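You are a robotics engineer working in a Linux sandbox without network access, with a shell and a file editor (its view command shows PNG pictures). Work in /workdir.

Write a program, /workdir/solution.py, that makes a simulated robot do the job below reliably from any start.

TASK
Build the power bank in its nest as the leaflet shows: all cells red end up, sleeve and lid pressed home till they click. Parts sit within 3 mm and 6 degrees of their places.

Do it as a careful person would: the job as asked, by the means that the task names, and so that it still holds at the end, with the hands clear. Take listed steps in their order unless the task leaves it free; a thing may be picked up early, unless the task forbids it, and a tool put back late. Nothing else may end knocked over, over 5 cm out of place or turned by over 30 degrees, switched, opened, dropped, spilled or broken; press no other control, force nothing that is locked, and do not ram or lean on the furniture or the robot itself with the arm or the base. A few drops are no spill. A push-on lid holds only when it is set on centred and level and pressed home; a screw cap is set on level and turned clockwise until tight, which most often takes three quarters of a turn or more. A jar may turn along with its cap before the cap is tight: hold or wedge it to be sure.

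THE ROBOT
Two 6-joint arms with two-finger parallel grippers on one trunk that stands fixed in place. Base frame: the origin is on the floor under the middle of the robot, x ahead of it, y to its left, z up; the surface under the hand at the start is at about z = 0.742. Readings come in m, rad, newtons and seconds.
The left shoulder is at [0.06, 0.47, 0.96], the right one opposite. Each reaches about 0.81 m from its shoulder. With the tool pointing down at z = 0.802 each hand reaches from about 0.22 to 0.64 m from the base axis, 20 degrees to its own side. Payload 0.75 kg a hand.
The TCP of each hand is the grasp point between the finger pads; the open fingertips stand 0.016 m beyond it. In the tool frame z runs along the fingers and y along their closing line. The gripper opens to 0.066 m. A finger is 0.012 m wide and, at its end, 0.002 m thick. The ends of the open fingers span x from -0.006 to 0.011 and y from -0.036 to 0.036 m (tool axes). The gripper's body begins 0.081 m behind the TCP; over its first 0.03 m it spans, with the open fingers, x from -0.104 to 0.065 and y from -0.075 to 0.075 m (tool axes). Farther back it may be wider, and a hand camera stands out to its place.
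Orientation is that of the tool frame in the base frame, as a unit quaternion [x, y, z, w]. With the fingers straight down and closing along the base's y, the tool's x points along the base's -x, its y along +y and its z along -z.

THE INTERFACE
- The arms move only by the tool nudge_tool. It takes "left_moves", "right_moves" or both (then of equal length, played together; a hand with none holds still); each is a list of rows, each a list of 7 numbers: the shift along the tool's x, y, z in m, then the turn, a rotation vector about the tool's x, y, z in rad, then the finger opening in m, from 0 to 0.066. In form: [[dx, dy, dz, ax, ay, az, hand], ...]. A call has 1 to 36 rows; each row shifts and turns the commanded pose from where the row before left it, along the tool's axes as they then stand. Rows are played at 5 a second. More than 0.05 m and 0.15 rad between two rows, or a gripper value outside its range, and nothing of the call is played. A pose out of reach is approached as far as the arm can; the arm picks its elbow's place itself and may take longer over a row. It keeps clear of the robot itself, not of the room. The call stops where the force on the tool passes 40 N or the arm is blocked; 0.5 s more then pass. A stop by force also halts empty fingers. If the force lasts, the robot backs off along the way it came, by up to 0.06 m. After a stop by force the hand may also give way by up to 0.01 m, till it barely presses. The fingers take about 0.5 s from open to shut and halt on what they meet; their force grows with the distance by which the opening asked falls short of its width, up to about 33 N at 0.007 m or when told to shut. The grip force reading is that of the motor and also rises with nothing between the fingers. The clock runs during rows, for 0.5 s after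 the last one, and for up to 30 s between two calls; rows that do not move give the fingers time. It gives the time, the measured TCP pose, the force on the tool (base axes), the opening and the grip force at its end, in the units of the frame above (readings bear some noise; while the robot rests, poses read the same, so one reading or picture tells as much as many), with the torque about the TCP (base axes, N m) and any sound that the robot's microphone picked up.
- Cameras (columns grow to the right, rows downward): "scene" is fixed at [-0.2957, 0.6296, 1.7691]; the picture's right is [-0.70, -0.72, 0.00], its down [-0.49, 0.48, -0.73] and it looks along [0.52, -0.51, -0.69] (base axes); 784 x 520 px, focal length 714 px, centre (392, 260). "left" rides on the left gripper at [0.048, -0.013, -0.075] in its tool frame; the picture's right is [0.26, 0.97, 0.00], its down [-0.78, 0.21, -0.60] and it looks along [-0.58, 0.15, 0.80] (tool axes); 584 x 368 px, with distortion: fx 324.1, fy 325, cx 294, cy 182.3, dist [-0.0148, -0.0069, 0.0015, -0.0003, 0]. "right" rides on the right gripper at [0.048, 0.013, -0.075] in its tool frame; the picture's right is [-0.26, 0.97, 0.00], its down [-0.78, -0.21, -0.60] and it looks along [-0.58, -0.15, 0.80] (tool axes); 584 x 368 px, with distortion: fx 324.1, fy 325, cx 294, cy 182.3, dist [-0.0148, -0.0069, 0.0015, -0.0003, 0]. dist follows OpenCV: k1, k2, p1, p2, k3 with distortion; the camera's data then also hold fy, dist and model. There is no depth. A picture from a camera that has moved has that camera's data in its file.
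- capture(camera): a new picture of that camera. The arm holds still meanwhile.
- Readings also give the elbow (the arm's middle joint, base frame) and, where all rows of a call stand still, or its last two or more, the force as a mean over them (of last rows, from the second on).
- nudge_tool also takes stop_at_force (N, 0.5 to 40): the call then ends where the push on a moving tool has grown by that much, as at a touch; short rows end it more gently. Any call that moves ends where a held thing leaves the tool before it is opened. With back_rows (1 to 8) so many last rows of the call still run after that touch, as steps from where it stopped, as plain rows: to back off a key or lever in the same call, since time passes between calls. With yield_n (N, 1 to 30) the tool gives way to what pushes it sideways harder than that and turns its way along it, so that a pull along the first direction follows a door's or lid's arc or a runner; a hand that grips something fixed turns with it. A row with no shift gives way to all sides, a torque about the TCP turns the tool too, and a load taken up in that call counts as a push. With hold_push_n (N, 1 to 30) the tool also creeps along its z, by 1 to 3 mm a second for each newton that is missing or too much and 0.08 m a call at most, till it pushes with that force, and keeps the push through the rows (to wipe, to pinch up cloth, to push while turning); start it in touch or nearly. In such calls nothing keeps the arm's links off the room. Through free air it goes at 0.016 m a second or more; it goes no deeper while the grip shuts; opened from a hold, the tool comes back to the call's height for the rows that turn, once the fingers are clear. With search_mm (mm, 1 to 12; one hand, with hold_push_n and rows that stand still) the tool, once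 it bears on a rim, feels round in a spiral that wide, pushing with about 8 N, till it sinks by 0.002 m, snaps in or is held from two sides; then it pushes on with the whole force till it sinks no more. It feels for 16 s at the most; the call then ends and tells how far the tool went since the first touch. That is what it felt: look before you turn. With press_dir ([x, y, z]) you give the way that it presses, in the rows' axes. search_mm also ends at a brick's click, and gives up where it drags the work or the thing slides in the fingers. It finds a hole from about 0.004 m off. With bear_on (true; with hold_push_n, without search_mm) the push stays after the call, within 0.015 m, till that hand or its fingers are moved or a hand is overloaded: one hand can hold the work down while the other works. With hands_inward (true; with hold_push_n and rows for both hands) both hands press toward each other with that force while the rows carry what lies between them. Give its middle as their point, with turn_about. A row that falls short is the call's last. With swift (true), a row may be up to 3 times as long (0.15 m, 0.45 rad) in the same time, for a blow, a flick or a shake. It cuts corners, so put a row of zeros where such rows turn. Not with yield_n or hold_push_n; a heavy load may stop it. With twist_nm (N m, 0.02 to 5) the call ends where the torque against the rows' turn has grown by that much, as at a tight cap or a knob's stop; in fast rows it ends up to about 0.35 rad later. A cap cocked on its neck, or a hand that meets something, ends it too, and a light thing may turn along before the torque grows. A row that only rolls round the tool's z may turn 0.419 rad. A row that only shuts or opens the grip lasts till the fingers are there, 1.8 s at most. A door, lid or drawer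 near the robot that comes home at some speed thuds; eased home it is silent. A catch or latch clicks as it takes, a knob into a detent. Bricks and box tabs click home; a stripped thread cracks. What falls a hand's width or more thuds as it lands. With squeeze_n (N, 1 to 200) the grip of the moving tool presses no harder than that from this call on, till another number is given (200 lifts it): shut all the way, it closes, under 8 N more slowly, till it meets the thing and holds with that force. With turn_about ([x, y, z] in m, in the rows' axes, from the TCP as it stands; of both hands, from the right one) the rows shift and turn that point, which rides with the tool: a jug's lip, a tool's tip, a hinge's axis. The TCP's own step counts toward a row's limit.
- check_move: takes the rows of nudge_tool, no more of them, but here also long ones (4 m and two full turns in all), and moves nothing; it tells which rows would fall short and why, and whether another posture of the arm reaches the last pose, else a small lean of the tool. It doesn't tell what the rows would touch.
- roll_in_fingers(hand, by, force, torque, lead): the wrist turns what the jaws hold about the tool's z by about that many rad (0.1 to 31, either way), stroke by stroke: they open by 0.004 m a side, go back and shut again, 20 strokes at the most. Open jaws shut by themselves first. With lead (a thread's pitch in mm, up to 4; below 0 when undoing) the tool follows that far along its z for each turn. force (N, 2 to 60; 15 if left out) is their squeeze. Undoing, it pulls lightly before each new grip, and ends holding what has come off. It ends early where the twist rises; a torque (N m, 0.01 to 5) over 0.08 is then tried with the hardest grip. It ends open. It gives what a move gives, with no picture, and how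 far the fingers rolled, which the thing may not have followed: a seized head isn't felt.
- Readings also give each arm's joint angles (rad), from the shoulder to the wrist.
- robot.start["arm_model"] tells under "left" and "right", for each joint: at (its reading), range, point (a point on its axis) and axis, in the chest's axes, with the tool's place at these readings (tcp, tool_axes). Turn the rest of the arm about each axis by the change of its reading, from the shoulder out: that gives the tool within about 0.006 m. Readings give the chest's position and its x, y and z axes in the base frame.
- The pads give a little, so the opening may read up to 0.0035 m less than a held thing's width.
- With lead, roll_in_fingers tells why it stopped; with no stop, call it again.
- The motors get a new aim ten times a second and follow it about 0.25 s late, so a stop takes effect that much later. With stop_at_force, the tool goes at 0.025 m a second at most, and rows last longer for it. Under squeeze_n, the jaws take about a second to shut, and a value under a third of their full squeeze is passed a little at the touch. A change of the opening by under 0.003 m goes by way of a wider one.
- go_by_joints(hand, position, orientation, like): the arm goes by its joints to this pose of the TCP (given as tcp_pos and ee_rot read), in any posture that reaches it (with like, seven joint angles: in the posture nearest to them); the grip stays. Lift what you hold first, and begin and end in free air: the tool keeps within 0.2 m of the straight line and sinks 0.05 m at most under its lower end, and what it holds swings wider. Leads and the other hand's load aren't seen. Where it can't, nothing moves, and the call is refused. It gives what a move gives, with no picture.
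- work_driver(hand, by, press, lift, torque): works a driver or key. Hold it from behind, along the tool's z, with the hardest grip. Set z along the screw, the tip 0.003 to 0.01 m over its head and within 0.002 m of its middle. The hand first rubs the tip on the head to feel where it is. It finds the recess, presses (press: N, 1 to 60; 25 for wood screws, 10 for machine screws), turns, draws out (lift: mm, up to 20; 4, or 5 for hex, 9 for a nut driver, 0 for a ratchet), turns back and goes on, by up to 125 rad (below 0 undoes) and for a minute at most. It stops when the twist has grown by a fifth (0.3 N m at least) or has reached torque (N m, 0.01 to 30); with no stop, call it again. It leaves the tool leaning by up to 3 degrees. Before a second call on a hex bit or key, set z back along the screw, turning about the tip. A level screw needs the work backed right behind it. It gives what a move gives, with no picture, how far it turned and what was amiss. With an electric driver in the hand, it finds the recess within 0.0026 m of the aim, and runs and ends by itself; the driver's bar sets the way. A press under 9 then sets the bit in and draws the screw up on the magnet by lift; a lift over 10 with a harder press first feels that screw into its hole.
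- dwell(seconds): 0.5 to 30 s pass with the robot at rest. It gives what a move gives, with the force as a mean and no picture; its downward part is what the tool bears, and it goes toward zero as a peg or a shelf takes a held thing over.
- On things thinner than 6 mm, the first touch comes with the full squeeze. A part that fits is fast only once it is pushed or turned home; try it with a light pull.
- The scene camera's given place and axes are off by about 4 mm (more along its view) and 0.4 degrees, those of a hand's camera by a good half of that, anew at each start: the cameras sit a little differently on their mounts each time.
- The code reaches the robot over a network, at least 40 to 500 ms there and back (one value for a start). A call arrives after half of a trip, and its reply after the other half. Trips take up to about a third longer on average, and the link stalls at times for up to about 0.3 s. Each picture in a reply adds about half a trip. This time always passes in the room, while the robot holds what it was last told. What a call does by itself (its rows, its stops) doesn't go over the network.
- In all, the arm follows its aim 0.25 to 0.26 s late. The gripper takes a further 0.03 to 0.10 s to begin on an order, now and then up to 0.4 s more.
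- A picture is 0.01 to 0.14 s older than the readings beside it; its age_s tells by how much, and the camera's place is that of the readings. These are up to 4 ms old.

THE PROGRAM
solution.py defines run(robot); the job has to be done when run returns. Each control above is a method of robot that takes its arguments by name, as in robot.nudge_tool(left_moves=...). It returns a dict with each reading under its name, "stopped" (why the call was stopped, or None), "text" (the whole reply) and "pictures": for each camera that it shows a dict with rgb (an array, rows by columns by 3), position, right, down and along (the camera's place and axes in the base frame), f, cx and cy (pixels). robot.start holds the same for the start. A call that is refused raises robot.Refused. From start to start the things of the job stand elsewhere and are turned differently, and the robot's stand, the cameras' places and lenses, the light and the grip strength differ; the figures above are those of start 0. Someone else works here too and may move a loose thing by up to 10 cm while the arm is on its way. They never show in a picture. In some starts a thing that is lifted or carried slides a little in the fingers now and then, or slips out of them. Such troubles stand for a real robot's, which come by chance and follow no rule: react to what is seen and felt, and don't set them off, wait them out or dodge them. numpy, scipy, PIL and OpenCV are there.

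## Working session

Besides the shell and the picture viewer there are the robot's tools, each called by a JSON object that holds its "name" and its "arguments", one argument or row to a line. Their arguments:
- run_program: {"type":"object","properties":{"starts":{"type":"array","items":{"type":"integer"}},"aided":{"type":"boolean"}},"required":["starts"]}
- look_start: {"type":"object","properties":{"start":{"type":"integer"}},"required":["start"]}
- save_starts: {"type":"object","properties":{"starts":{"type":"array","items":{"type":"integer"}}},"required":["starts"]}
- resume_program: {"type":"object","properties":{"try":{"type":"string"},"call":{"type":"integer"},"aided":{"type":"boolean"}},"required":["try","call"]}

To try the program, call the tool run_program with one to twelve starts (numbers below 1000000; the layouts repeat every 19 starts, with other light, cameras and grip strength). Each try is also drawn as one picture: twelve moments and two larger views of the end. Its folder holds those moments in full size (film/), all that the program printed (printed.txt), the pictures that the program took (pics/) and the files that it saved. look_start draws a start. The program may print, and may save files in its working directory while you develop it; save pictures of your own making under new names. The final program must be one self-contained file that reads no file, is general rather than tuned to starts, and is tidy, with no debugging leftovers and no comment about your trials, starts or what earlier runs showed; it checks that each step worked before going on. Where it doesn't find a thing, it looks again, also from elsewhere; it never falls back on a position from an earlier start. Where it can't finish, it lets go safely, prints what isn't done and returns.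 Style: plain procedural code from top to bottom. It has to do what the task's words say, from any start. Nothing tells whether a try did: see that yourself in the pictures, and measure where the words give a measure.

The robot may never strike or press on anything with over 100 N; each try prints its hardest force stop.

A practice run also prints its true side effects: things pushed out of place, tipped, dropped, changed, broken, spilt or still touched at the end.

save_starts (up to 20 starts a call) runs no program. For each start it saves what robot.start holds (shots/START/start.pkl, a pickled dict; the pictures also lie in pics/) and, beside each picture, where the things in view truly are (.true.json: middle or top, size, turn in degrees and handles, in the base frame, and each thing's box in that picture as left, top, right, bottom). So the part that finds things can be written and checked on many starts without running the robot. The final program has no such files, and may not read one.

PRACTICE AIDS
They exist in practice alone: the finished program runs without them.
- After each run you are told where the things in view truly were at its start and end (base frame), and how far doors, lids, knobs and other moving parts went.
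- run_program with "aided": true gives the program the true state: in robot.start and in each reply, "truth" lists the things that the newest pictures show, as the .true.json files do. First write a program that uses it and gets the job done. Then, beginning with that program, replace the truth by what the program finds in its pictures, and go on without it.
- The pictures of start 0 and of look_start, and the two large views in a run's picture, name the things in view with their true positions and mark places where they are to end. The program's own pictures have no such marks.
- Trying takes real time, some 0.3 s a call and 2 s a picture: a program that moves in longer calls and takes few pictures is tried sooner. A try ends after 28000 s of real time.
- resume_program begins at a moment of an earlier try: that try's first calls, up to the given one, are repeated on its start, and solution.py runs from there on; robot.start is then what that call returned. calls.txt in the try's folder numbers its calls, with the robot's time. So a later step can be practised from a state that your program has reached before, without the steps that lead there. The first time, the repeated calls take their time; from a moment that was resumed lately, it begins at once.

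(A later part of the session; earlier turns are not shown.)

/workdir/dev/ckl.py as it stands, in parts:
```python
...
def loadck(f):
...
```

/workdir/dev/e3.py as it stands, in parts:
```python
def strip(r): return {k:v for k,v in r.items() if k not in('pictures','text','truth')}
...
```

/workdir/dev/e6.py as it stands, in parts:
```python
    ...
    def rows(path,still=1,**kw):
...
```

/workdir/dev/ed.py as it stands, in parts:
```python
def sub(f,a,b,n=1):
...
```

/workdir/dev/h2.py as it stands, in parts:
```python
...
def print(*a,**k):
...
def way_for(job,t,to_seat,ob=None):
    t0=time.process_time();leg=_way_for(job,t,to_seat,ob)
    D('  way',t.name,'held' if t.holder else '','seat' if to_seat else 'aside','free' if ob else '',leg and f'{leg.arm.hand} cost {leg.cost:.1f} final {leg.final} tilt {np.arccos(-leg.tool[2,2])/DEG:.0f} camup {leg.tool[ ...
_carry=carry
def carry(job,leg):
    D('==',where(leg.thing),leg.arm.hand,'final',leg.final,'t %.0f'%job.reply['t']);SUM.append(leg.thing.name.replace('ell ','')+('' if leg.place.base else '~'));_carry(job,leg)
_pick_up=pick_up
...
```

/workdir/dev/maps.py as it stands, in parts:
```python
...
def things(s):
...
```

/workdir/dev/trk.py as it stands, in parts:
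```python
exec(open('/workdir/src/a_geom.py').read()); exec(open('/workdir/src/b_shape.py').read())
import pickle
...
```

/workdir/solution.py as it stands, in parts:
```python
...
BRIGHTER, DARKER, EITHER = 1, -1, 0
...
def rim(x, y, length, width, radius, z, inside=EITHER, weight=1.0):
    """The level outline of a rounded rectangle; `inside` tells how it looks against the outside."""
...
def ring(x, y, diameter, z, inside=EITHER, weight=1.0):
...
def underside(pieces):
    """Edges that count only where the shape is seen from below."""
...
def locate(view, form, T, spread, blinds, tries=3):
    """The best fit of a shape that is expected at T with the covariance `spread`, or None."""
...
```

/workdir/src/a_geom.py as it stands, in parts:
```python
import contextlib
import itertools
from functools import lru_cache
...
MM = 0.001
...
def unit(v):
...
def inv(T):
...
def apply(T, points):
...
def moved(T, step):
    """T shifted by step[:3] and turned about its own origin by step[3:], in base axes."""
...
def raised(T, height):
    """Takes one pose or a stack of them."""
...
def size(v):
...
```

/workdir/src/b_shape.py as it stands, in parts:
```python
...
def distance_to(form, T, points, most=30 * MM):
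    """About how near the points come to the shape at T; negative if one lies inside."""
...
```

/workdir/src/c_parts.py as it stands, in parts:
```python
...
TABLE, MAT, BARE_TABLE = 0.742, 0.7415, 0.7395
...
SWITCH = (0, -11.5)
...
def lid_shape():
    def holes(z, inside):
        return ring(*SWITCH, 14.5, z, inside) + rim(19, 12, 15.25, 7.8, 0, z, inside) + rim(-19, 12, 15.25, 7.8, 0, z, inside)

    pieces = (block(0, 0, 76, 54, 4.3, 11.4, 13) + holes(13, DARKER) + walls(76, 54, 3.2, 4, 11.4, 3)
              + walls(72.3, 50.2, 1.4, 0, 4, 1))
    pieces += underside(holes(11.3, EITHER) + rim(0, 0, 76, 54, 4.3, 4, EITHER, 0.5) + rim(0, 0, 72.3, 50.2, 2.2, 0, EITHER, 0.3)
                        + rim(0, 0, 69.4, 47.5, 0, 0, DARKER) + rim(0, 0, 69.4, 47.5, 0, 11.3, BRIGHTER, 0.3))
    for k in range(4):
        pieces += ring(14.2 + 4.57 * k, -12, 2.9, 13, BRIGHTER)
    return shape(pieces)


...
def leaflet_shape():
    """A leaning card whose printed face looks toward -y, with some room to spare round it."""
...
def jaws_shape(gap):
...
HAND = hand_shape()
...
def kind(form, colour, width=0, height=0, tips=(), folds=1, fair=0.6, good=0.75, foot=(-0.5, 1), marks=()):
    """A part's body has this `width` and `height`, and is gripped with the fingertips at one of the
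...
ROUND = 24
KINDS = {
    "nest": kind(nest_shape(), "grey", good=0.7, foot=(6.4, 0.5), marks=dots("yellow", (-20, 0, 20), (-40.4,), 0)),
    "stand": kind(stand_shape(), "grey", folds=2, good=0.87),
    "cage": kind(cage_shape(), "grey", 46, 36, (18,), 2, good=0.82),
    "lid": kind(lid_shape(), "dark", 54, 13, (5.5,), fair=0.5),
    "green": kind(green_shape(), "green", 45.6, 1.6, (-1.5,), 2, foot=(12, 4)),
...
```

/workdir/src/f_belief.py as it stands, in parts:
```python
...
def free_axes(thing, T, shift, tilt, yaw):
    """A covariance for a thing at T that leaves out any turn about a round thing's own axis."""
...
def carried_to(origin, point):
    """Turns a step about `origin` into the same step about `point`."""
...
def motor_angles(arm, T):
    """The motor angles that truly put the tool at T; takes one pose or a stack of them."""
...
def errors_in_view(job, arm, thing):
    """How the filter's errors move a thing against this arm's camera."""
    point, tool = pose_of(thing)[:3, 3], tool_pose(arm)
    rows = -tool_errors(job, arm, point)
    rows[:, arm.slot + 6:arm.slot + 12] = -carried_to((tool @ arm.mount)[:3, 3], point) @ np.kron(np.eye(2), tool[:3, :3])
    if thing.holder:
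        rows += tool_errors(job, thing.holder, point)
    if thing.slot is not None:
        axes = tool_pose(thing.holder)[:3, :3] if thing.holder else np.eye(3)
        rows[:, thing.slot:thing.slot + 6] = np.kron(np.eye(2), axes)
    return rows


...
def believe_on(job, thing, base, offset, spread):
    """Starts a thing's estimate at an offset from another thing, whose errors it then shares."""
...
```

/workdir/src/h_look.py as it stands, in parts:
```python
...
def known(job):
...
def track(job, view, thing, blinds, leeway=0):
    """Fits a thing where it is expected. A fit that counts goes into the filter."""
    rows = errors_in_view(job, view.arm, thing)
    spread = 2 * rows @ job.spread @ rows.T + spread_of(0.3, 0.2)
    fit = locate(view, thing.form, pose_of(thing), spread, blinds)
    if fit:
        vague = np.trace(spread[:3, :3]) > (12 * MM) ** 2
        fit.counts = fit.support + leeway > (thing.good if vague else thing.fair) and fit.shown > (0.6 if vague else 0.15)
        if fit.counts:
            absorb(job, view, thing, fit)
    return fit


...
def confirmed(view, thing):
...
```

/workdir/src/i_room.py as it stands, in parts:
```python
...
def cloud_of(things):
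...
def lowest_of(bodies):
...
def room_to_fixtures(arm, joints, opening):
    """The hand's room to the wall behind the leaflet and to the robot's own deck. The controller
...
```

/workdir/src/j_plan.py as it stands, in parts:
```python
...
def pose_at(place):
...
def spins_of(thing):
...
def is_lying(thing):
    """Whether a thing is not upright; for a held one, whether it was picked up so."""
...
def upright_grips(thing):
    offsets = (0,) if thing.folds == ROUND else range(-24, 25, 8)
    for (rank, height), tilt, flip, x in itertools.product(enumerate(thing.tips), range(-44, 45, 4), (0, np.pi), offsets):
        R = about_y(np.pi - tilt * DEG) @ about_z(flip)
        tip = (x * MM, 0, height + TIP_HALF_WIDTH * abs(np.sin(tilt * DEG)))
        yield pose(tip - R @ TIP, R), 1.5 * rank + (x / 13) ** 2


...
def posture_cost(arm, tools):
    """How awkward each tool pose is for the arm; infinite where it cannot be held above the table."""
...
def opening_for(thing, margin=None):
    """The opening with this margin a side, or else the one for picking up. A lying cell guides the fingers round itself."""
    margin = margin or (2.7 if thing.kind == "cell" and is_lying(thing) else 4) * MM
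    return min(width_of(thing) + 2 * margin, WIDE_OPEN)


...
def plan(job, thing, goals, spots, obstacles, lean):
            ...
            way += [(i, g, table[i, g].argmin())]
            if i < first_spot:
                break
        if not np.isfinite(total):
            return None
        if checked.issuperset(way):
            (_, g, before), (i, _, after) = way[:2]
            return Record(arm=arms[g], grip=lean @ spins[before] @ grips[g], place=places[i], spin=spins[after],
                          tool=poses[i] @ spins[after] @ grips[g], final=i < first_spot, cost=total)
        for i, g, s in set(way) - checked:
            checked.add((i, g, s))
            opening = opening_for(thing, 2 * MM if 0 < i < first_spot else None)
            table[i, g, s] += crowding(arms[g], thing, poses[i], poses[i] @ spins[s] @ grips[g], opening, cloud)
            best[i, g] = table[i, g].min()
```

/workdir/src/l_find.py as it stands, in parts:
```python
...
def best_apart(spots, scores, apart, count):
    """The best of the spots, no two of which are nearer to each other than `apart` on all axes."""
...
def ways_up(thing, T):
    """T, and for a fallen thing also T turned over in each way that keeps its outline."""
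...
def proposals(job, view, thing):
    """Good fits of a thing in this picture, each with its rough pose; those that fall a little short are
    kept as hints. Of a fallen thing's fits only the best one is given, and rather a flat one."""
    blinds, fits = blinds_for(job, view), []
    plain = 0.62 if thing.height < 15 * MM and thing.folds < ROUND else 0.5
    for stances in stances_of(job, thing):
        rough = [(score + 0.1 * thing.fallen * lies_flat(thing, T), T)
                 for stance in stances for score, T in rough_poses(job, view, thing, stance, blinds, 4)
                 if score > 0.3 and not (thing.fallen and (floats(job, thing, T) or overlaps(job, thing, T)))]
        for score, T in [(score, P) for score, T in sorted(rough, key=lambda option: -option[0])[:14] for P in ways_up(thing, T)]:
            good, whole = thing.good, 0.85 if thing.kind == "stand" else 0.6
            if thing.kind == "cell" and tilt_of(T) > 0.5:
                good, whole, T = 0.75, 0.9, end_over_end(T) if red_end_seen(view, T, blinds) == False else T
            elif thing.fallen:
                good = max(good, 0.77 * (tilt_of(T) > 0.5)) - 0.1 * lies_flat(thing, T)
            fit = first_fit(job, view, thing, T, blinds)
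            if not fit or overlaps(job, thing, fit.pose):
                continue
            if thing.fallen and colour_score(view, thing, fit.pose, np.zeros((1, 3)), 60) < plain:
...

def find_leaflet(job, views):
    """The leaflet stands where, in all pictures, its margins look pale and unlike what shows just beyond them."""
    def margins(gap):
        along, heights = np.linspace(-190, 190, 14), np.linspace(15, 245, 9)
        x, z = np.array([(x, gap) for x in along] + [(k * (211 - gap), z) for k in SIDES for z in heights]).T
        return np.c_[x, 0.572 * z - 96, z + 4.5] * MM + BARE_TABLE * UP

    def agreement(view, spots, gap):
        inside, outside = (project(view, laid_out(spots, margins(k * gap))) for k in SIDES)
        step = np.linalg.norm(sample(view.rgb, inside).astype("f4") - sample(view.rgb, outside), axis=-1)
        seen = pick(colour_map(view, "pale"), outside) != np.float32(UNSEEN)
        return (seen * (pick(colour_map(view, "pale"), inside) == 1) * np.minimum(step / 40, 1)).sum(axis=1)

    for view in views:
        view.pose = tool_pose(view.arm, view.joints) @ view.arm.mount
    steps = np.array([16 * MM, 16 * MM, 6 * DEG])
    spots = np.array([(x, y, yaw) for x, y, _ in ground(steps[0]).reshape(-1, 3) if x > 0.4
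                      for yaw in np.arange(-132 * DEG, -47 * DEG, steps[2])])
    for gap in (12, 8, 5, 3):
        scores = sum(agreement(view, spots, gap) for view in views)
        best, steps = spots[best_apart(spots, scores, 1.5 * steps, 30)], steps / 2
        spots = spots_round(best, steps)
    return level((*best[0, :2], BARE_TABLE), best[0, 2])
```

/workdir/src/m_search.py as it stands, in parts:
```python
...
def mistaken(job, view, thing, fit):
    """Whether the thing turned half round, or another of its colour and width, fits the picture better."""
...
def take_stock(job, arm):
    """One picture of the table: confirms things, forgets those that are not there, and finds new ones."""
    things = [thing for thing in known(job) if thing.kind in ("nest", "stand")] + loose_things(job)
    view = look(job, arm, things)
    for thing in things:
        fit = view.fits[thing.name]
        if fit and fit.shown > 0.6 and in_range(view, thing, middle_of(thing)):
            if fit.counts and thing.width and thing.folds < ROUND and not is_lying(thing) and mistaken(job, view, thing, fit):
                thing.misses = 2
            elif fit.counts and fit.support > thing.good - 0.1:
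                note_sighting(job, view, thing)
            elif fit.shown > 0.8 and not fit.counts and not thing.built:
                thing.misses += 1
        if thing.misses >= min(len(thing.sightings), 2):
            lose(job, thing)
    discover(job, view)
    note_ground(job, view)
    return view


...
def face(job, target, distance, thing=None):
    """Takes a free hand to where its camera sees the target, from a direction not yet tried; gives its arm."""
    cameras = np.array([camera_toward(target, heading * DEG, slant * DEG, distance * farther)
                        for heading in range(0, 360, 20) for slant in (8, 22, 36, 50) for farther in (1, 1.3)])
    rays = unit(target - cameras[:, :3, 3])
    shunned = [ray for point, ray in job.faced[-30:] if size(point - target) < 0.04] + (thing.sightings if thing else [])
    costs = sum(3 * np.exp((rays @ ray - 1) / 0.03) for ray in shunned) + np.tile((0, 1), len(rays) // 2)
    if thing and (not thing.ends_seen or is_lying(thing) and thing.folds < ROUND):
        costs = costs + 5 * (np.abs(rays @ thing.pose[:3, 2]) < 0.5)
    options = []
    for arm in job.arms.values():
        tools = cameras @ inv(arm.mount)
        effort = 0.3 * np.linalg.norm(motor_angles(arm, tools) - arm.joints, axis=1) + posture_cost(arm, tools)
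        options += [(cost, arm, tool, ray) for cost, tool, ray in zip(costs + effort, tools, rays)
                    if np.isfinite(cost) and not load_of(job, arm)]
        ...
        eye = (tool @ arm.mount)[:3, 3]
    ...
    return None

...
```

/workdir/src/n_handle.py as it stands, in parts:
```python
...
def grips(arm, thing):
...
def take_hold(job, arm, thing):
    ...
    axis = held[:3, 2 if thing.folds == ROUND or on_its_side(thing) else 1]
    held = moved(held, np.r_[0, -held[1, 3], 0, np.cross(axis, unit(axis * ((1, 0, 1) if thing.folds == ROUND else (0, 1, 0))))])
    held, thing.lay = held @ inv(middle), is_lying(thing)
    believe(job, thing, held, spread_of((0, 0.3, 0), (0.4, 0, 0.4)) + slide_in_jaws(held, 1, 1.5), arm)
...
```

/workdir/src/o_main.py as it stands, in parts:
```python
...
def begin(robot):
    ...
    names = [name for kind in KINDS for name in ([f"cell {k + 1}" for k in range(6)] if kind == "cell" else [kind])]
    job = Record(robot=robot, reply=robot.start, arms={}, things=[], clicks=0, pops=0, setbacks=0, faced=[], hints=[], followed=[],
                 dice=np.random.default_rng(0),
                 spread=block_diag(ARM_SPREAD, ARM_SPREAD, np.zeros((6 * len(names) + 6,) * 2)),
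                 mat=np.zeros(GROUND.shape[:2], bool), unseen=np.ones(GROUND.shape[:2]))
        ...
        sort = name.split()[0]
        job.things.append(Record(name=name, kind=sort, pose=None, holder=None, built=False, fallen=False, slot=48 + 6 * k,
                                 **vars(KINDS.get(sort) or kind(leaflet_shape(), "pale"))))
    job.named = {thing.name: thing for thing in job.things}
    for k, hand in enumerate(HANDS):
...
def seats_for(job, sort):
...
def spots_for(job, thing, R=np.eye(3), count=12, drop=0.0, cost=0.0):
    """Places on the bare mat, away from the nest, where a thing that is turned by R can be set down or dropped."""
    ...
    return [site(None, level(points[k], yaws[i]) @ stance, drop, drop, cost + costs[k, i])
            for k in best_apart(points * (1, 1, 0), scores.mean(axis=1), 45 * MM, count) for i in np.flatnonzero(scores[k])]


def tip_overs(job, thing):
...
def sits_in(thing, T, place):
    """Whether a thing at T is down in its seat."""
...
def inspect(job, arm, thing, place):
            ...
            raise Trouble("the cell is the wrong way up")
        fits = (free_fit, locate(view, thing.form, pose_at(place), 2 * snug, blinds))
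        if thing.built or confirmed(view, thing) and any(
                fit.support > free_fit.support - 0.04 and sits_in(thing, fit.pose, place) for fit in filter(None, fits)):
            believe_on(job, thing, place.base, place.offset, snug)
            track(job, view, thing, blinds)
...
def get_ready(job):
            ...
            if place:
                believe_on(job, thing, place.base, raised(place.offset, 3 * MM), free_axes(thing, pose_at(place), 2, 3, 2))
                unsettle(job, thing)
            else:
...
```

```bash
cd /workdir && python - <<'E'
import sys; sys.path.insert(0,'dev')
from ed import sub
sub('a_geom.py','import contextlib\n','''"""Builds the power bank in its nest: cap, green board, cage, six cells, blue board, red board,
button, sleeve and lid, in the leaflet's order.

Things are found by laying their known shapes onto the pictures of the hand cameras. The same fits
true up the arms, whose readings are some degrees off. Each part is picked up, checked in the
fingers, lowered into its seat and inspected there; whatever goes amiss is looked at and tried again.
"""

import contextlib
''')
sub('c_parts.py','''        return ring(*SWITCH, 14.5, z, inside) + rim(19, 12, 15.25, 7.8, 0, z, inside) + rim(-19, 12, 15.25, 7.8, 0, z, inside)
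''','''        return (ring(*SWITCH, 14.5, z, inside) + rim(19, 12, 15.25, 7.8, 0, z, inside)
                + rim(-19, 12, 15.25, 7.8, 0, z, inside))
''')
sub('c_parts.py','''    pieces += underside(holes(11.3, EITHER) + rim(0, 0, 76, 54, 4.3, 4, EITHER, 0.5) + rim(0, 0, 72.3, 50.2, 2.2, 0, EITHER, 0.3)
                        + rim(0, 0, 69.4, 47.5, 0, 0, DARKER) + rim(0, 0, 69.4, 47.5, 0, 11.3, BRIGHTER, 0.3))
''','''    pieces += underside(holes(11.3, EITHER) + rim(0, 0, 76, 54, 4.3, 4, EITHER, 0.5)
                        + rim(0, 0, 72.3, 50.2, 2.2, 0, EITHER, 0.3) + rim(0, 0, 69.4, 47.5, 0, 0, DARKER)
                        + rim(0, 0, 69.4, 47.5, 0, 11.3, BRIGHTER, 0.3))
''')
sub('f_belief.py','''    rows[:, arm.slot + 6:arm.slot + 12] = -carried_to((tool @ arm.mount)[:3, 3], point) @ np.kron(np.eye(2), tool[:3, :3])
''','''    camera = (tool @ arm.mount)[:3, 3]
    rows[:, arm.slot + 6:arm.slot + 12] = -carried_to(camera, point) @ np.kron(np.eye(2), tool[:3, :3])
''')
sub('h_look.py','''        fit.counts = fit.support + leeway > (thing.good if vague else thing.fair) and fit.shown > (0.6 if vague else 0.15)
''','''        support, shown = (thing.good, 0.6) if vague else (thing.fair, 0.15)
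        fit.counts = fit.support + leeway > support and fit.shown > shown
''')
sub('j_plan.py','''    offsets = (0,) if thing.folds == ROUND else range(-24, 25, 8)
    for (rank, height), tilt, flip, x in itertools.product(enumerate(thing.tips), range(-44, 45, 4), (0, np.pi), offsets):
''','''    tilts, offsets = range(-44, 45, 4), (0,) if thing.folds == ROUND else range(-24, 25, 8)
    for (rank, height), tilt, flip, x in itertools.product(enumerate(thing.tips), tilts, (0, np.pi), offsets):
''')
sub('j_plan.py','''    """The opening with this margin a side, or else the one for picking up. A lying cell guides the fingers round itself."""
''','''    """The opening with this margin a side, or else the one for picking up.
    A lying cell needs less, since it guides the fingers round itself."""
''')
sub('j_plan.py','tool=poses[i] @ spins[after] @ grips[g], final=i < first_spot, cost=total)','tool=poses[i] @ spins[after] @ grips[g], cost=total)')
sub('l_find.py','''        for score, T in [(score, P) for score, T in sorted(rough, key=lambda option: -option[0])[:14] for P in ways_up(thing, T)]:
''','''        rough.sort(key=lambda option: -option[0])
        for score, T in [(score, P) for score, T in rough[:14] for P in ways_up(thing, T)]:
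''')
sub('l_find.py','def find_leaflet(job, views):','def find_leaflet(views):')
sub('m_search.py','find_leaflet(job, views)','find_leaflet(views)')
sub('m_search.py','''            if fit.counts and thing.width and thing.folds < ROUND and not is_lying(thing) and mistaken(job, view, thing, fit):
''','''            has_rivals = thing.width and thing.folds < ROUND and not is_lying(thing)
            if fit.counts and has_rivals and mistaken(job, view, thing, fit):
''')
sub('m_search.py','''    shunned = [ray for point, ray in job.faced[-30:] if size(point - target) < 0.04] + (thing.sightings if thing else [])
''','''    shunned = [ray for point, ray in job.faced[-30:] if size(point - target) < 0.04]
    shunned += thing.sightings if thing else []
''')
sub('n_handle.py','''    held = moved(held, np.r_[0, -held[1, 3], 0, np.cross(axis, unit(axis * ((1, 0, 1) if thing.folds == ROUND else (0, 1, 0))))])
''','''    squared = unit(axis * ((1, 0, 1) if thing.folds == ROUND else (0, 1, 0)))
    held = moved(held, np.r_[0, -held[1, 3], 0, np.cross(axis, squared)])
''')
sub('o_main.py','''    job = Record(robot=robot, reply=robot.start, arms={}, things=[], clicks=0, pops=0, setbacks=0, faced=[], hints=[], followed=[],
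                 dice=np.random.default_rng(0),
''','''    job = Record(robot=robot, reply=robot.start, arms={}, things=[], clicks=0, pops=0, setbacks=0,
                 faced=[], hints=[], followed=[], dice=np.random.default_rng(0),
''')
sub('o_main.py','''        job.things.append(Record(name=name, kind=sort, pose=None, holder=None, built=False, fallen=False, slot=48 + 6 * k,
                                 **vars(KINDS.get(sort) or kind(leaflet_shape(), "pale"))))
''','''        job.things.append(Record(name=name, kind=sort, pose=None, holder=None, built=False, fallen=False,
                                 slot=48 + 6 * k, **vars(KINDS.get(sort) or kind(leaflet_shape(), "pale"))))
''')
sub('o_main.py','''            for k in best_apart(points * (1, 1, 0), scores.mean(axis=1), 45 * MM, count) for i in np.flatnonzero(scores[k])]
''','''            for k in best_apart(points * (1, 1, 0), scores.mean(axis=1), 45 * MM, count)
            for i in np.flatnonzero(scores[k])]
''')
sub('o_main.py','''        fits = (free_fit, locate(view, thing.form, pose_at(place), 2 * snug, blinds))
        if thing.built or confirmed(view, thing) and any(
                fit.support > free_fit.support - 0.04 and sits_in(thing, fit.pose, place) for fit in filter(None, fits)):
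''','''        fits = filter(None, (free_fit, locate(view, thing.form, pose_at(place), 2 * snug, blinds)))
        if thing.built or confirmed(view, thing) and any(
                fit.support > free_fit.support - 0.04 and sits_in(thing, fit.pose, place) for fit in fits):
''')
sub('o_main.py','''                believe_on(job, thing, place.base, raised(place.offset, 3 * MM), free_axes(thing, pose_at(place), 2, 3, 2))
''','''                spread = free_axes(thing, pose_at(place), 2, 3, 2)
                believe_on(job, thing, place.base, raised(place.offset, 3 * MM), spread)
''')
sub('dev/h2.py',"final {leg.final} ","final {leg.place.base is not None} ")
sub('dev/h2.py',"'final',leg.final,","'final',leg.place.base is not None,")
E
grep -n "\.final" dev/*.py | head; cat src/*.py | awk 'length>120' | wc -l
cat > dev/mk.sh <<'E'
#!/bin/bash
cd /workdir
python - "$@" <<'P'
import glob,sys,ast
s='\n\n\n'.join(open(f).read().strip('\n') for f in sorted(glob.glob('src/*.py'))+sys.argv[1:])+'\n'
ast.parse(s);open('solution.py','w').write(s)
P
E
dev/mk.sh dev/h2.py; wc -l solution.py
```

```text
dev/e11.py:11:            print('==',th.name,arm.hand,'cost %.1f'%leg.cost,'tilt %.0f'%(np.arccos(-leg.tool[2,2])/DEG),'camup',leg.tool[2,0]>0,'tip',f1(apply(leg.grip,TIP)),'lift',leg.place.lift,'final',leg.final)
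dev/e11.py:16:            if leg.final:
dev/e11.py:23:            if leg.final: break
dev/e7.py:18:        print('==',th.name,arm.hand,'cost %.1f'%leg.cost,'tilt %.0f'%(np.arccos(-leg.tool[2,2])/DEG),'camup',leg.tool[2,0]>0,'tip',f1(apply(leg.grip,TIP)),'lift',leg.place.lift,'final',leg.final,'t %.1f'%(time.time()-t0))
dev/e7.py:23:        if th.kind in('sleeve','lid') and leg.final:
dev/e7.py:29:        if leg.final:
0
2740 solution.py
```

{"name": "run_program", "arguments": {
  "starts": [125,126,127,128,129,130]
}}

```text
start 125: the program ran to its end; ended at 902 s after 732 calls; force stops 0; side effects: none; picture: runs/069_start125/film.png
truly, at the start (base frame, m): bottom cap middle [0.351, -0.169, 0.749], turned 156.0 degrees; green contact board middle [0.466, -0.208, 0.756], turned -90.0 degrees; cell cage middle [0.596, 0.358, 0.78], turned 39.0 degrees; cell middle [0.384, 0.383, 0.774], turned 2.0 degrees; cell middle [0.38, 0.254, 0.774], turned 91.0 degrees; cell middle [0.572, 0.246, 0.772], turned -178.0 degrees; cell middle [0.338, 0.146, 0.774], turned 29.0 degrees; cell middle [0.396, 0.127, 0.774], turned 176.0 degrees; cell middle [0.332, 0.042, 0.774], turned -18.0 degrees; blue contact board middle [0.465, -0.308, 0.759], turned -90.0 degrees; red control board middle [0.465, -0.408, 0.76], turned -90.0 degrees; power button middle [0.437, -0.09, 0.748], turned 2.0 degrees; sleeve middle [0.325, -0.448, 0.781], turned 17.0 degrees; port lid middle [0.318, -0.334, 0.749], turned -85.0 degrees; board rest middle [0.465, -0.308, 0.748], turned -90.0 degrees; leaflet middle [0.625, -0.022, 0.873], turned -88.0 degrees
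truly, at the end (base frame, m): bottom cap middle [0.45, 0.0, 0.755], turned 90.0 degrees; red control board middle [0.449, 0.001, 0.836], turned -89.0 degrees; power button middle [0.438, 0.001, 0.84], turned -56.0 degrees; sleeve middle [0.45, 0.0, 0.795], turned -89.0 degrees; port lid middle [0.45, 0.0, 0.837], turned -89.0 degrees; charger middle [0.293, -0.675, 0.753], turned -90.0 degrees; board rest middle [0.465, -0.308, 0.748], turned -90.0 degrees; cable box middle [0.39, -0.675, 0.749], turned -92.0 degrees; cell stand middle [0.465, 0.245, 0.753], turned -90.0 degrees
The power bank is built; sleeve and lid have clicked.
cap green cage c1 c4 c6 c3 c5 c2 blue red button sq42:0.0 sleeve <snap> [red -0.5 0.8] lid P <snap> | calls 732 views 125 cpu 122 MB 286

start 126: the program ran to its end; ended at 1303 s after 799 calls; force stops 0; side effects: none; picture: runs/069_start126/film.png
truly, at the start (base frame, m): bottom cap middle [0.347, 0.163, 0.749], turned -80.0 degrees; green contact board middle [0.426, -0.199, 0.756], turned -86.0 degrees; cell cage middle [0.375, 0.253, 0.782], turned -1.0 degrees; cell middle [0.575, 0.343, 0.772], turned -66.0 degrees; cell middle [0.362, 0.335, 0.774], turned -109.0 degrees; cell middle [0.416, 0.165, 0.774], turned -59.0 degrees; cell middle [0.48, 0.2, 0.779], turned 31.0 degrees; cell middle [0.481, 0.16, 0.779], turned 71.0 degrees; cell middle [0.309, -0.186, 0.774], turned -64.0 degrees; blue contact board middle [0.434, -0.299, 0.759], turned -86.0 degrees; red control board middle [0.441, -0.398, 0.76], turned -86.0 degrees; power button middle [0.313, -0.275, 0.748], turned 61.0 degrees; sleeve middle [0.363, -0.079, 0.781], turned -73.0 degrees; port lid middle [0.322, 0.041, 0.749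], turned 82.0 degrees; cell stand middle [0.48, 0.22, 0.753], turned -89.0 degrees; board rest middle [0.434, -0.299, 0.748], turned -86.0 degrees
truly, at the end (base frame, m): bottom cap middle [0.451, 0.001, 0.755], turned 90.0 degrees; red control board middle [0.45, 0.001, 0.836], turned -90.0 degrees; power button middle [0.438, 0.0, 0.84], turned -101.0 degrees; sleeve middle [0.451, 0.001, 0.795], turned -90.0 degrees; port lid middle [0.451, 0.001, 0.837], turned -90.0 degrees; charger middle [0.293, -0.675, 0.753], turned -90.0 degrees; board rest middle [0.434, -0.299, 0.748], turned -86.0 degrees; boxed phone middle [0.17, -0.675, 0.75], turned -88.0 degrees; cable box middle [0.39, -0.675, 0.749], turned -92.0 degrees; cell stand middle [0.479, 0.22, 0.753], turned -89.0 degrees
Setback: the cap is not where it was.
Setback: the cell is no longer in the fingers.
Setback: the cell is no longer in the fingers.
The power bank is built; sleeve and lid have clicked.
cap cap green cage c6 c1 c1 c5 c2 c4 c3 c3~ c3 blue red button sq3:-0.2 sleeve <snap> [red -1.6 0.3] lid P <snap> | calls 799 views 145 cpu 158 MB 288

start 127: the program ran to its end; ended at 1166 s after 960 calls; force stops 0; side effects: none; picture: runs/069_start127/film.png
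truly, at the start (base frame, m): bottom cap middle [0.432, -0.032, 0.749], turned -178.0 degrees; green contact board middle [0.564, -0.253, 0.756], turned -93.0 degrees; cell cage middle [0.439, 0.199, 0.782], turned -103.0 degrees; cell middle [0.654, 0.352, 0.749], turned -89.0 degrees; cell middle [0.601, 0.189, 0.774], turned 24.0 degrees; cell middle [0.457, 0.131, 0.774], turned -51.0 degrees; cell middle [0.547, 0.166, 0.779], turned 30.0 degrees; cell middle [0.595, -0.029, 0.751], turned -90.0 degrees; cell middle [0.412, -0.128, 0.774], turned 163.0 degrees; blue contact board middle [0.559, -0.353, 0.759], turned -93.0 degrees; red control board middle [0.555, -0.453, 0.76], turned -93.0 degrees; power button middle [0.487, -0.203, 0.748], turned -65.0 degrees; sleeve middle [0.442, -0.428, 0.781], turned 81.0 degrees; port lid middle [0.439, -0.284, 0.749], turned -115.0 degrees; cell stand middle [0.547, 0.186, 0.753], turned -90.0 degrees; board rest middle [0.559, -0.353, 0.748], turned -93.0 degrees
truly, at the end (base frame, m): bottom cap middle [0.55, -0.1, 0.755], turned -90.0 degrees; cell cage middle [0.55, -0.099, 0.797], turned -90.0 degrees; cell middle [0.539, -0.078, 0.791], turned 124.0 degrees; cell middle [0.561, -0.099, 0.791], turned -2.0 degrees; cell middle [0.56, -0.121, 0.791], turned -124.0 degrees; cell middle [0.539, -0.099, 0.791], turned -56.0 degrees; cell middle [0.538, -0.121, 0.791], turned -33.0 degrees; cell middle [0.561, -0.077, 0.791], turned -133.0 degrees; blue contact board middle [0.549, -0.1, 0.827], turned 90.0 degrees; red control board middle [0.55, -0.099, 0.836], turned -89.0 degrees; power button middle [0.538, -0.099, 0.84], turned -128.0 degrees; sleeve middle [0.55, -0.1, 0.795], turned -89.0 degrees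; port lid middle [0.55, -0.1, 0.837], turned -89.0 degrees; divider middle [0.336, 0.755, 0.787], turned 0.0 degrees; divider middle [0.368, 0.755, 0.787], turned 0.0 degrees; board rest middle [0.559, -0.353, 0.748], turned -93.0 degrees
The power bank is built; sleeve and lid have clicked.
c1~ c1~ c3~ c3~ cap green cage~ cage c3 c4 c6 c1 c2~ c2 c5~ c5 blue red button sq3:-0.1 sleeve <snap> [red -0.8 0.7] lid P <snap> | calls 960 views 167 cpu 156 MB 284

start 128: the program ran to its end; ended at 1059 s after 832 calls; force stops 0; side effects: none; picture: runs/069_start128/film.png
truly, at the start (base frame, m): bottom cap middle [0.35, 0.066, 0.749], turned 158.0 degrees; green contact board middle [0.464, -0.172, 0.756], turned -91.0 degrees; cell cage middle [0.316, 0.276, 0.782], turned -110.0 degrees; cell middle [0.338, 0.376, 0.774], turned -140.0 degrees; cell middle [0.465, 0.305, 0.779], turned -50.0 degrees; cell middle [0.33, 0.205, 0.774], turned 128.0 degrees; cell middle [0.56, 0.248, 0.749], turned 87.0 degrees; cell middle [0.328, 0.153, 0.774], turned -123.0 degrees; cell middle [0.412, 0.063, 0.756], turned -12.0 degrees; blue contact board middle [0.463, -0.272, 0.759], turned -91.0 degrees; red control board middle [0.461, -0.372, 0.76], turned -91.0 degrees; power button middle [0.357, -0.181, 0.748], turned 125.0 degrees; sleeve middle [0.323, -0.094, 0.781], turned -55.0 degrees; port lid middle [0.35, -0.362, 0.749], turned 4.0 degrees; leaflet middle [0.622, -0.008, 0.873], turned -92.0 degrees; board rest middle [0.463, -0.272, 0.748], turned -91.0 degrees
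truly, at the end (base frame, m): bottom cap middle [0.45, 0.0, 0.755], turned -90.0 degrees; red control board middle [0.449, -0.001, 0.836], turned -90.0 degrees; power button middle [0.438, -0.001, 0.84], turned 36.0 degrees; sleeve middle [0.45, 0.0, 0.795], turned -90.0 degrees; port lid middle [0.45, 0.0, 0.837], turned -90.0 degrees; charger middle [0.293, -0.675, 0.753], turned -90.0 degrees; boxed phone middle [0.17, -0.675, 0.75], turned -88.0 degrees; cable box middle [0.39, -0.675, 0.749], turned -92.0 degrees; board rest middle [0.463, -0.272, 0.748], turned -91.0 degrees; cell stand middle [0.465, 0.245, 0.753], turned -90.0 degrees
The power bank is built; sleeve and lid have clicked.
c4~ c1~ c1~ cap green cage c2 c4 c3 c1 c6 c5 blue red button sq3:-0.4 sleeve <snap> [red -2.1 -1.1] lid P <snap> | calls 832 views 142 cpu 142 MB 283

start 129: the program ran to its end; ended at 171 s after 94 calls; force stops 0; side effects: wb foot is still touched; picture: runs/069_start129/film.png
truly, at the start (base frame, m): bottom cap middle [0.389, 0.363, 0.749], turned -12.0 degrees; green contact board middle [0.515, -0.22, 0.756], turned -90.0 degrees; cell cage middle [0.365, 0.049, 0.782], turned 159.0 degrees; cell middle [0.381, 0.247, 0.774], turned 92.0 degrees; cell middle [0.359, 0.188, 0.774], turned 72.0 degrees; cell middle [0.506, 0.233, 0.779], turned -4.0 degrees; cell middle [0.545, 0.193, 0.774], turned -171.0 degrees; cell middle [0.342, 0.111, 0.774], turned -84.0 degrees; cell middle [0.499, -0.034, 0.781], turned -36.0 degrees; blue contact board middle [0.515, -0.32, 0.759], turned -90.0 degrees; red control board middle [0.515, -0.42, 0.76], turned -90.0 degrees; power button middle [0.39, -0.17, 0.748], turned -171.0 degrees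; sleeve middle [0.357, -0.057, 0.781], turned -78.0 degrees; port lid middle [0.391, -0.242, 0.749], turned -57.0 degrees; cell stand middle [0.508, 0.214, 0.753], turned -84.0 degrees; leaflet middle [0.669, -0.035, 0.873], turned -89.0 degrees
truly, at the end (base frame, m): bottom cap middle [0.258, 0.447, 0.98], turned -5.0 degrees; green contact board middle [0.515, -0.22, 0.756], turned -90.0 degrees; cell cage middle [0.365, 0.049, 0.782], turned 159.0 degrees; cell middle [0.381, 0.247, 0.774], turned 92.0 degrees; cell middle [0.359, 0.188, 0.774], turned 72.0 degrees; cell middle [0.506, 0.233, 0.779], turned -4.0 degrees; cell middle [0.545, 0.193, 0.774], turned -171.0 degrees; cell middle [0.385, -0.39, 0.774], turned 140.0 degrees; blue contact board middle [0.515, -0.32, 0.759], turned -90.0 degrees; red control board middle [0.515, -0.42, 0.76], turned -90.0 degrees; power button middle [0.39, -0.17, 0.748], turned -171.0 degrees; sleeve middle [0.357, -0.057, 0.781], turned -78.0 degrees; port lid middle [0.391, -0.242, 0.749], turned -57.0 degrees; board rest middle [0.515, -0.32, 0.748], turned -90.0 degrees; charger middle [0.343, -0.725, 0.753], turned -90.0 degrees; boxed phone middle [0.22, -0.725, 0.75], turned -88.0 degrees
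Setback: the place is out of reach.
Setback: no way is found to take the cap to its place.
Setback: no way is found to take the cap to its place.
Setback: no way is found to take the cap to its place.
Setback: no way is found to take the cap to its place.
Setback: no way is found to take the cap to its place.
Setback: no way is found to take the cap to its place.
Not done: cap, green, cage, cell, cell, cell, cell, cell, cell, blue, red, button, sleeve, lid.
c3~ cap | calls 94 views 22 cpu 37 MB 282

start 130: the program ran to its end; ended at 1212 s after 858 calls; force stops 0; side effects: none; picture: runs/069_start130/film.png
truly, at the start (base frame, m): bottom cap middle [0.313, 0.334, 0.749], turned -179.0 degrees; green contact board middle [0.423, -0.166, 0.756], turned -90.0 degrees; cell cage middle [0.318, 0.142, 0.782], turned 156.0 degrees; cell middle [0.657, 0.276, 0.772], turned -95.0 degrees; cell middle [0.395, 0.291, 0.774], turned -51.0 degrees; cell middle [0.476, 0.249, 0.779], turned -13.0 degrees; cell middle [0.297, 0.229, 0.774], turned -150.0 degrees; cell middle [0.41, 0.139, 0.774], turned -74.0 degrees; cell middle [0.293, -0.122, 0.774], turned 68.0 degrees; blue contact board middle [0.423, -0.266, 0.759], turned -90.0 degrees; red control board middle [0.423, -0.366, 0.76], turned -90.0 degrees; sleeve middle [0.318, -0.326, 0.781], turned -169.0 degrees; port lid middle [0.337, -0.012, 0.749], turned 88.0 degrees; cell stand middle [0.475, 0.229, 0.753], turned -93.0 degrees; leaflet middle [0.62, -0.004, 0.873], turned -90.0 degrees; board rest middle [0.423, -0.266, 0.748], turned -90.0 degrees
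truly, at the end (base frame, m): bottom cap middle [0.451, 0.0, 0.755], turned -90.0 degrees; red control board middle [0.451, 0.0, 0.836], turned -91.0 degrees; power button middle [0.44, 0.0, 0.84], turned -146.0 degrees; sleeve middle [0.451, 0.0, 0.795], turned 91.0 degrees; port lid middle [0.451, 0.0, 0.837], turned -89.0 degrees; charger middle [0.293, -0.675, 0.753], turned -90.0 degrees; board rest middle [0.423, -0.266, 0.748], turned -90.0 degrees; cable box middle [0.39, -0.675, 0.749], turned -92.0 degrees; cell stand middle [0.475, 0.23, 0.753], turned -93.0 degrees
Setback: the right arm did not get there (stopped in row 7 (right hand): the held thing left the tool; the commanded pose is now the measured one).
Setback: the sleeve does not go down.
The power bank is built; sleeve and lid have clicked.
cap green cage c3 c6 c6 c5 c1 c4 c2 blue red button sq23:-1.2 sleeve sleeve~ sleeve <snap> [red -0.4 -0.3] lid P <snap> | calls 858 views 144 cpu 142 MB 283
```

```bash
cd /workdir; cat dev/g.sh; dev/g.sh 069_start129 40 100 all | cut -c1-260 | tail -90; tail -15 runs/069_start129/calls.txt | cut -c1-300
```

```text
#!/bin/bash
# g.sh RUN from to [all]
f=$(ls -d /workdir/runs/$1*/dbg.txt|head -1)
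awk -v a=$2 -v b=$3 -v all=$4 '{n=substr($1,2)+0; if(n>=a&&n<=b&&(all!=""||$0!~/^\[[0-9]+\]        /)) print}' $f | cut -c1-230
[42]   look11r: nest 0.87/0.9/0.5 stand 0.99/0.6/0.3 cage? 0.96/0.1/0.4 green 0.92/1.0/0.4 blue 0.81/1.0/0.5 red 0.86/0.9/0.5 cell 1? 0.86/0.1/0.4 cell 3 0.78/1.0/0.5
[45]   face 392.3 364.3 746.4 cap left
[46]   look12l: nest 0.83/0.5/1.0 stand 0.99/0.6/1.2 cage 0.90/0.6/1.1 cap 0.62/1.0/1.5 cell 1 0.89/0.3/1.2 cell 3? 0.98/0.1/1.0 cell 4 0.81/1.0/1.3 cell 5 0.81/1.0/1.2 cell 6 0.80/0.8/1.3
[46]   way cell 3  aside  right cost 1.9 final False tilt 20 camup False tip 0.7 1.2 52.2 lift 0 to 390.0 -390.0 742.0 t 0.3
[46] == cell 3 at 503.5 -33.8 779.9 yaw -10 tilt 1 right final False t 90
[50]   look13r: nest? 0.93/0.1/0.2 stand? 1.00/0.0/0.1 cell 3 0.88/0.6/1.5
[53]   look14r: nest 0.93/0.3/0.2 stand? 0.99/0.0/0.2 cell 3 0.87/0.9/0.6
[53]        0.5 1.5 -23.9 p -1.9 s 8.0 F 0.1 -7.0 -2.7
[54]        0.5 1.0 -15.6 p -2.2 s 7.8 F 2.4 -5.7 -6.3
[55]        0.3 0.6 -9.0 p -1.0 s 4.5 F 2.6 -2.8 -7.8
[56]        0.4 0.7 -3.5 p -1.9 s 2.5 F 2.7 -4.0 -8.2
[60]   look15r: 
[60]     load 0.79/0.9 True
[60]   held -3.2 0.5 -2.4 -0.5 -1.5 0.0 gap 0.0172
[60]   way cell 3 held aside  right cost 0.6 final False tilt 19 camup False tip 0.3 0.3 48.9 lift 0 to 390.0 -390.0 742.0 t 0.2
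[63]   look16r: 
[63]     load 0.80/0.8 True
[66]   look17r: 
[66]     load 0.78/0.9 True
[66]        0.4 0.1 -17.3 p 0.5 s 7.5 F 1.3 -5.2 0.5
[67]        0.1 -0.3 -10.2 p 0.9 s 5.1 F 1.7 0.9 -6.1
[68]        -0.2 -0.1 -4.6 p 0.4 s 2.5 F -3.2 -1.8 -4.1
[69]        0.3 0.2 -1.9 p 0.2 s 2.5 F -2.1 -3.1 -3.4
[70]   at 0.4 -0.0 -0.9 0.1 -0.4 0.2 lift 0.0 p -0.1
[77]   look18r: cell 3 0.93/0.8/0.5
[77]   way cap  seat  left cost 13.0 final True tilt 36 camup True tip -24.0 0.0 7.4 lift 0 to 505.0 -50.2 748.2 t 0.2
[77] == cap at 392.5 363.7 747.8 yaw 168 tilt 2 left final True t 138
[81]   look19l: stand 0.92/0.2/0.3 cap 0.80/1.0/1.7 cell 5 0.57/0.3/0.4
[84]   look20l: stand? 1.00/0.1/0.0 cap 0.76/0.8/0.2
[84]        -1.3 -0.1 -21.3 p 0.3 s 7.7 F -3.5 -4.3 -11.0
[85]        -0.9 -0.1 -13.2 p -0.0 s 6.6 F -3.7 -5.1 -9.9
[86]        -0.9 -0.2 -7.0 p 0.4 s 3.5 F -3.7 -5.4 -7.2
[87]        -1.8 0.8 -4.1 p 1.1 s 0.0 F -4.2 -4.1 -3.1
[88]        -0.8 0.5 -2.8 p -0.2 s 2.5 F -4.0 -8.5 0.1
[89]        -0.5 0.5 -1.6 p 1.1 s 2.1 F -3.3 -4.2 -1.9
[93]   look21l: 
[93]     load 0.68/0.6 True
[93]   held 1.2 0.2 -2.4 0.1 -0.2 0.5 gap 0.053
[93]   way cap held seat  None t 0.2
[93] !! Setback: the place is out of reach.
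[93]   way cap held aside  None t 0.1
[93]   way cap held aside  None t 0.1
[93] !! Setback: no way is found to take the cap to its place.
[93]   way cap held seat  None t 0.2
[93]   way cap held aside  None t 0.2
[93] !! Setback: no way is found to take the cap to its place.
[93]   way cap held aside  None t 0.2
[93]   way cap held aside  None t 0.2
[93] !! Setback: no way is found to take the cap to its place.
[93]   way cap held seat  None t 0.2
[93]   way cap held aside  None t 0.2
[93] !! Setback: no way is found to take the cap to its place.
[93]   way cap held aside  None t 0.2
[93]   way cap held aside  None t 0.2
[93] !! Setback: no way is found to take the cap to its place.
[93]   way cap held seat  None t 0.2
[93]   way cap held aside  None t 0.2
[93] !! Setback: no way is found to take the cap to its place.
[93]   way cap held aside  None t 0.2
[94]   way cap held aside  None t 0.2
[94]   way cap held aside  None t 0.1
[94] !! Not done: cap, green, cage, cell, cell, cell, cell, cell, cell, blue, red, button, sleeve, lid.
[94] !! c3~ cap | calls 94 views 22 cpu 37 MB 282
80 150.0 s go_by_joints
81 150.3 s capture
82 151.9 s nudge_tool
83 152.9 s nudge_tool
84 153.2 s capture
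85 155.1 s nudge_tool
86 156.1 s nudge_tool
87 157.1 s nudge_tool
88 158.1 s nudge_tool
89 159.1 s nudge_tool
90 160.2 s nudge_tool
91 161.9 s nudge_tool
92 163.9 s nudge_tool
93 164.2 s capture
94 171.3 s nudge_tool
```

View /workdir/runs/069_start129/film.png

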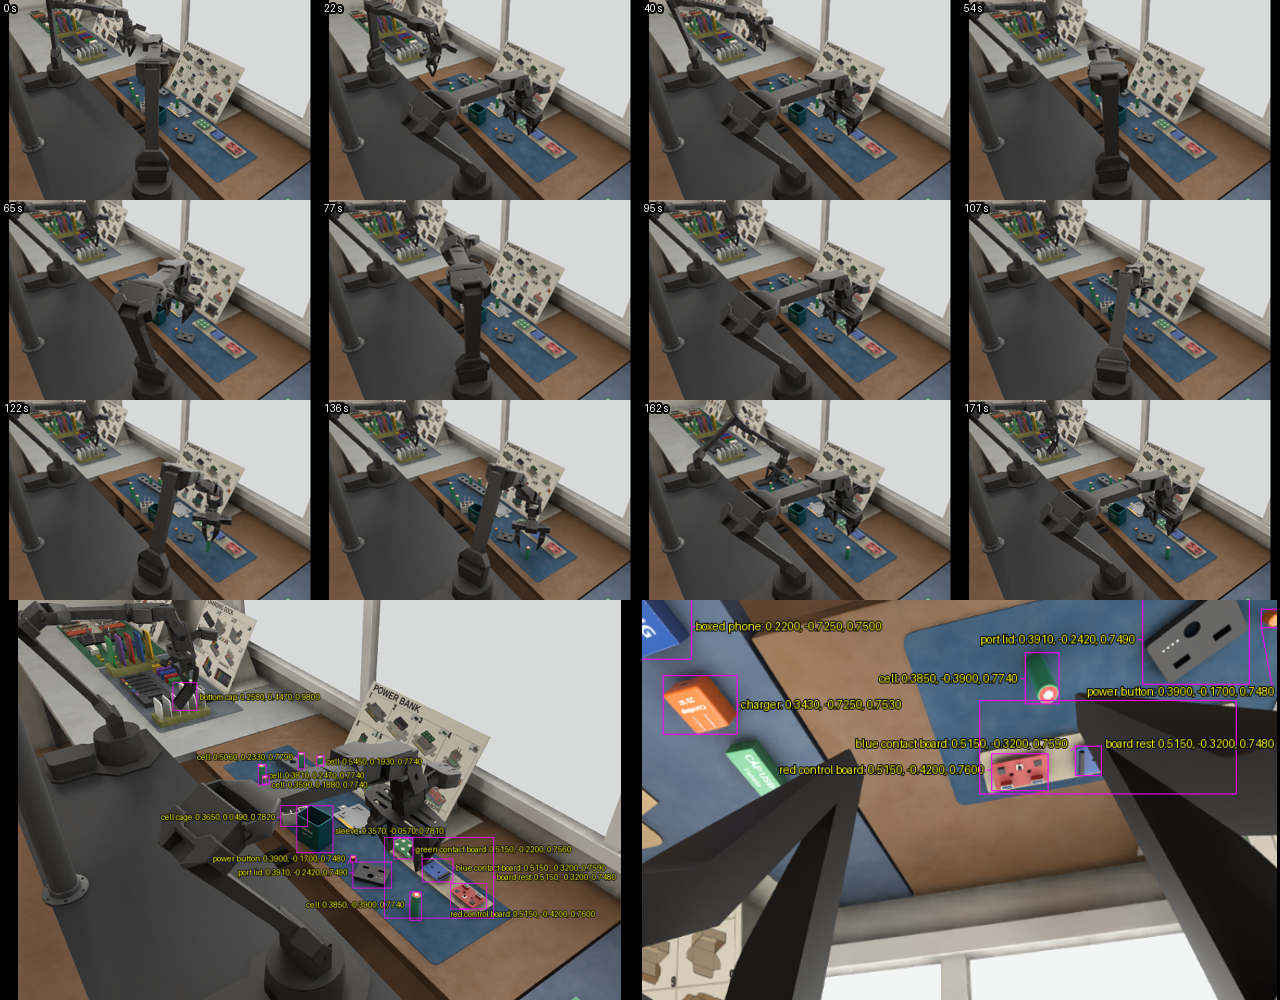

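```bash
cd /workdir && cat dev/ckl.py; ls runs/069_start129/ck_*
```

```text
import sys;sys.path.insert(0,'/workdir/dev')
from lib import *
import time
def loadck(f):
    job=pickle.load(open(f,'rb'))
    vars(job).setdefault('popped',False)
    for t in job.things: vars(t).update(vars(KINDS.get(t.kind) or kind(leaflet_shape(),'pale')))
    return job
def why(job,t,top=8):
    grips,gc=grips_of(t);spins=spins_of(t);cloud=cloud_of(o for o in known(job) if o is not t)
    for arm in job.arms.values():
        tools=(t.pose@spins@grips[:,None]).reshape(-1,4,4);pc=posture_cost(arm,tools);pa=posture_cost(arm,raised(tools,HOVER))
        ok=np.flatnonzero(np.isfinite(pc+pa));print(arm.hand,'reachable',len(ok),'of',len(tools),'(without hover)',np.isfinite(pc).sum())
        rows=[]
        for i in ok:
            tool=tools[i];op=opening_for(t,4*MM);jaws=jaws_shape(round(op/MM));q=motor_angles(arm,tool)
            r=(room_to_fixtures(arm,q,op),lowest_of([(jaws,tool)])-TABLE+2*MM,distance_to(HAND,tool,np.r_[cloud,apply(t.pose,t.cloud)])-3*MM,distance_to(jaws,tool,cloud))
            rows.append((min(r),i,r))
        for m,i,r in sorted(rows,reverse=True)[:top]:
            tool=tools[i];near=min((o for o in known(job) if o is not t),key=lambda o:min(distance_to(f,tool,cloud_of([o])) for f in (HAND,jaws_shape(round(op/MM)))))
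            print('  ',np.round(np.array(r)*1e3,1),'cost %.1f'%pc[i],'z',np.round(tool[:3,2],2),'x',np.round(tool[:3,0],2),'tip',np.round(apply(inv(t.pose)@tool,TIP)*1e3),near.name)
runs/069_start129/ck_0046.pkl
runs/069_start129/ck_0077.pkl
runs/069_start129/ck_0093.pkl
runs/069_start129/ck_0094.pkl
```

```bash
cd /workdir && cat dev/lib.py | head -20; cat > dev/t129.py <<'E'
from ckl import *
job=loadck('/workdir/runs/069_start129/ck_0093.pkl')
t=job.named['cap'];arm=t.holder
print(np.round(t.pose,4))
for pl in seats_for(job,'cap')+spots_for(job,t)[:40:4]:
  for sp in spins_of(t):
    tool=pose_at(pl)@sp@inv(t.pose)
    op=opening_for(t);jaws=jaws_shape(round(op/MM));q=motor_angles(arm,tool)
    pc=posture_cost(arm,tool[None])[0]
    lowest=(tool[2,:3]@HAND['corners'].T).min()+tool[2,3]
    if np.isnan(q).any(): continue
    cloud=cloud_of(o for o in known(job) if o is not t)
    print(np.round(pose_at(pl)[:3,3],3),'pc %.1f'%pc,'low %.1f'%((lowest-TABLE)*1e3),np.round(q,2),'jaws %.1f'%((lowest_of([(jaws,tool)])-TABLE)*1e3),'hand %.1f'%(distance_to(HAND,tool,np.r_[cloud,apply(pose_at(pl),t.cloud)])*1e3),'jw %.1f'%(distance_to(jaws,tool,cloud)*1e3),'fix %.1f'%(1e3*room_to_fixtures(arm,q,op)))
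E
cd dev && python t129.py
```

```text
import glob,pickle,json,time,sys,os
for _f in sorted(glob.glob('/workdir/src/*.py')): exec(compile(open(_f).read(),_f,'exec'))
sys.path.insert(0,'/workdir/dev')
from mont import mont
np.set_printoptions(precision=2,suppress=True,linewidth=200)
SC=np.repeat([MM,DEG],3)
def overlay(view,items,blinds=(),S=3,box=None,pad=12,px=520,gamma=0.8):
    im=cv2.resize((255*(view.rgb[:,:,::-1]/255)**gamma).astype('u1'),None,fx=S,fy=S,interpolation=cv2.INTER_CUBIC);U=[]
    for form,T in items:
        rows,_=visible_edges(view,form,T,[(f,t,0) for f,t in items if t is not T]+list(blinds));u=project(view,apply(T,rows[:,:3]))
        for p in u: cv2.circle(im,tuple(np.round(((p+.5)*S-.5)*8).astype(int)),9,(255,0,255),-1,cv2.LINE_AA,3)
        U.append(u)
    if box=='all': return cv2.resize(im,None,fx=px/im.shape[1],fy=px/im.shape[1],interpolation=cv2.INTER_AREA)[::-1,::-1].copy()
    U=np.vstack(U)
    if box is None: c=(U.min(0)+U.max(0))/2;r=np.ptp(U,axis=0).max()/2+pad
    else: c,r=np.array(box[:2]),box[2]
    A=np.array([[-1,0,(c[0]+r)*S],[0,-1,(c[1]+r)*S]])*(px/(2*r*S))
    return cv2.warpAffine(im,A,(px,px),flags=cv2.INTER_AREA)
def bundle(build,par,free,views,Ts,iters=6,R=2.0):
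    par=dict(par)
[[ 0.81  0.01  0.59  0.02]
 [ 0.01 -1.    0.01  0.  ]
 [ 0.59 -0.   -0.81  0.03]
 [ 0.    0.    0.    1.  ]]
[ 0.51 -0.05  0.75] pc 2.8 low 27.2 [-0.71  1.14  0.81 -0.59  0.87 -1.96] jaws 7.6 hand 3.1 jw 1.8 fix 28.0
[0.42 0.13 0.74] pc 1.2 low 20.8 [-1.05  0.65  1.9   1.22  0.58  1.07] jaws 1.5 hand 6.7 jw -9.7 fix 9.9
[0.42 0.13 0.74] pc 2.6 low 20.8 [-0.65  0.56  2.1  -1.92  0.26 -0.86] jaws 1.5 hand -5.4 jw 6.6 fix 28.0
[0.43 0.18 0.74] pc 3.9 low 20.8 [-0.9   1.16  0.79  0.43  1.7   0.61] jaws 1.5 hand -2.9 jw 14.4 fix 28.0
[0.43 0.18 0.74] pc 1.1 low 20.8 [-0.37  0.64  1.91 -1.06  0.67 -1.04] jaws 1.5 hand 11.5 jw -10.4 fix 28.0
[0.45 0.08 0.74] pc 3.7 low 20.8 [-0.71  0.66  1.87 -1.42  0.21 -1.42] jaws 1.5 hand -9.0 jw 6.6 fix 28.0
```

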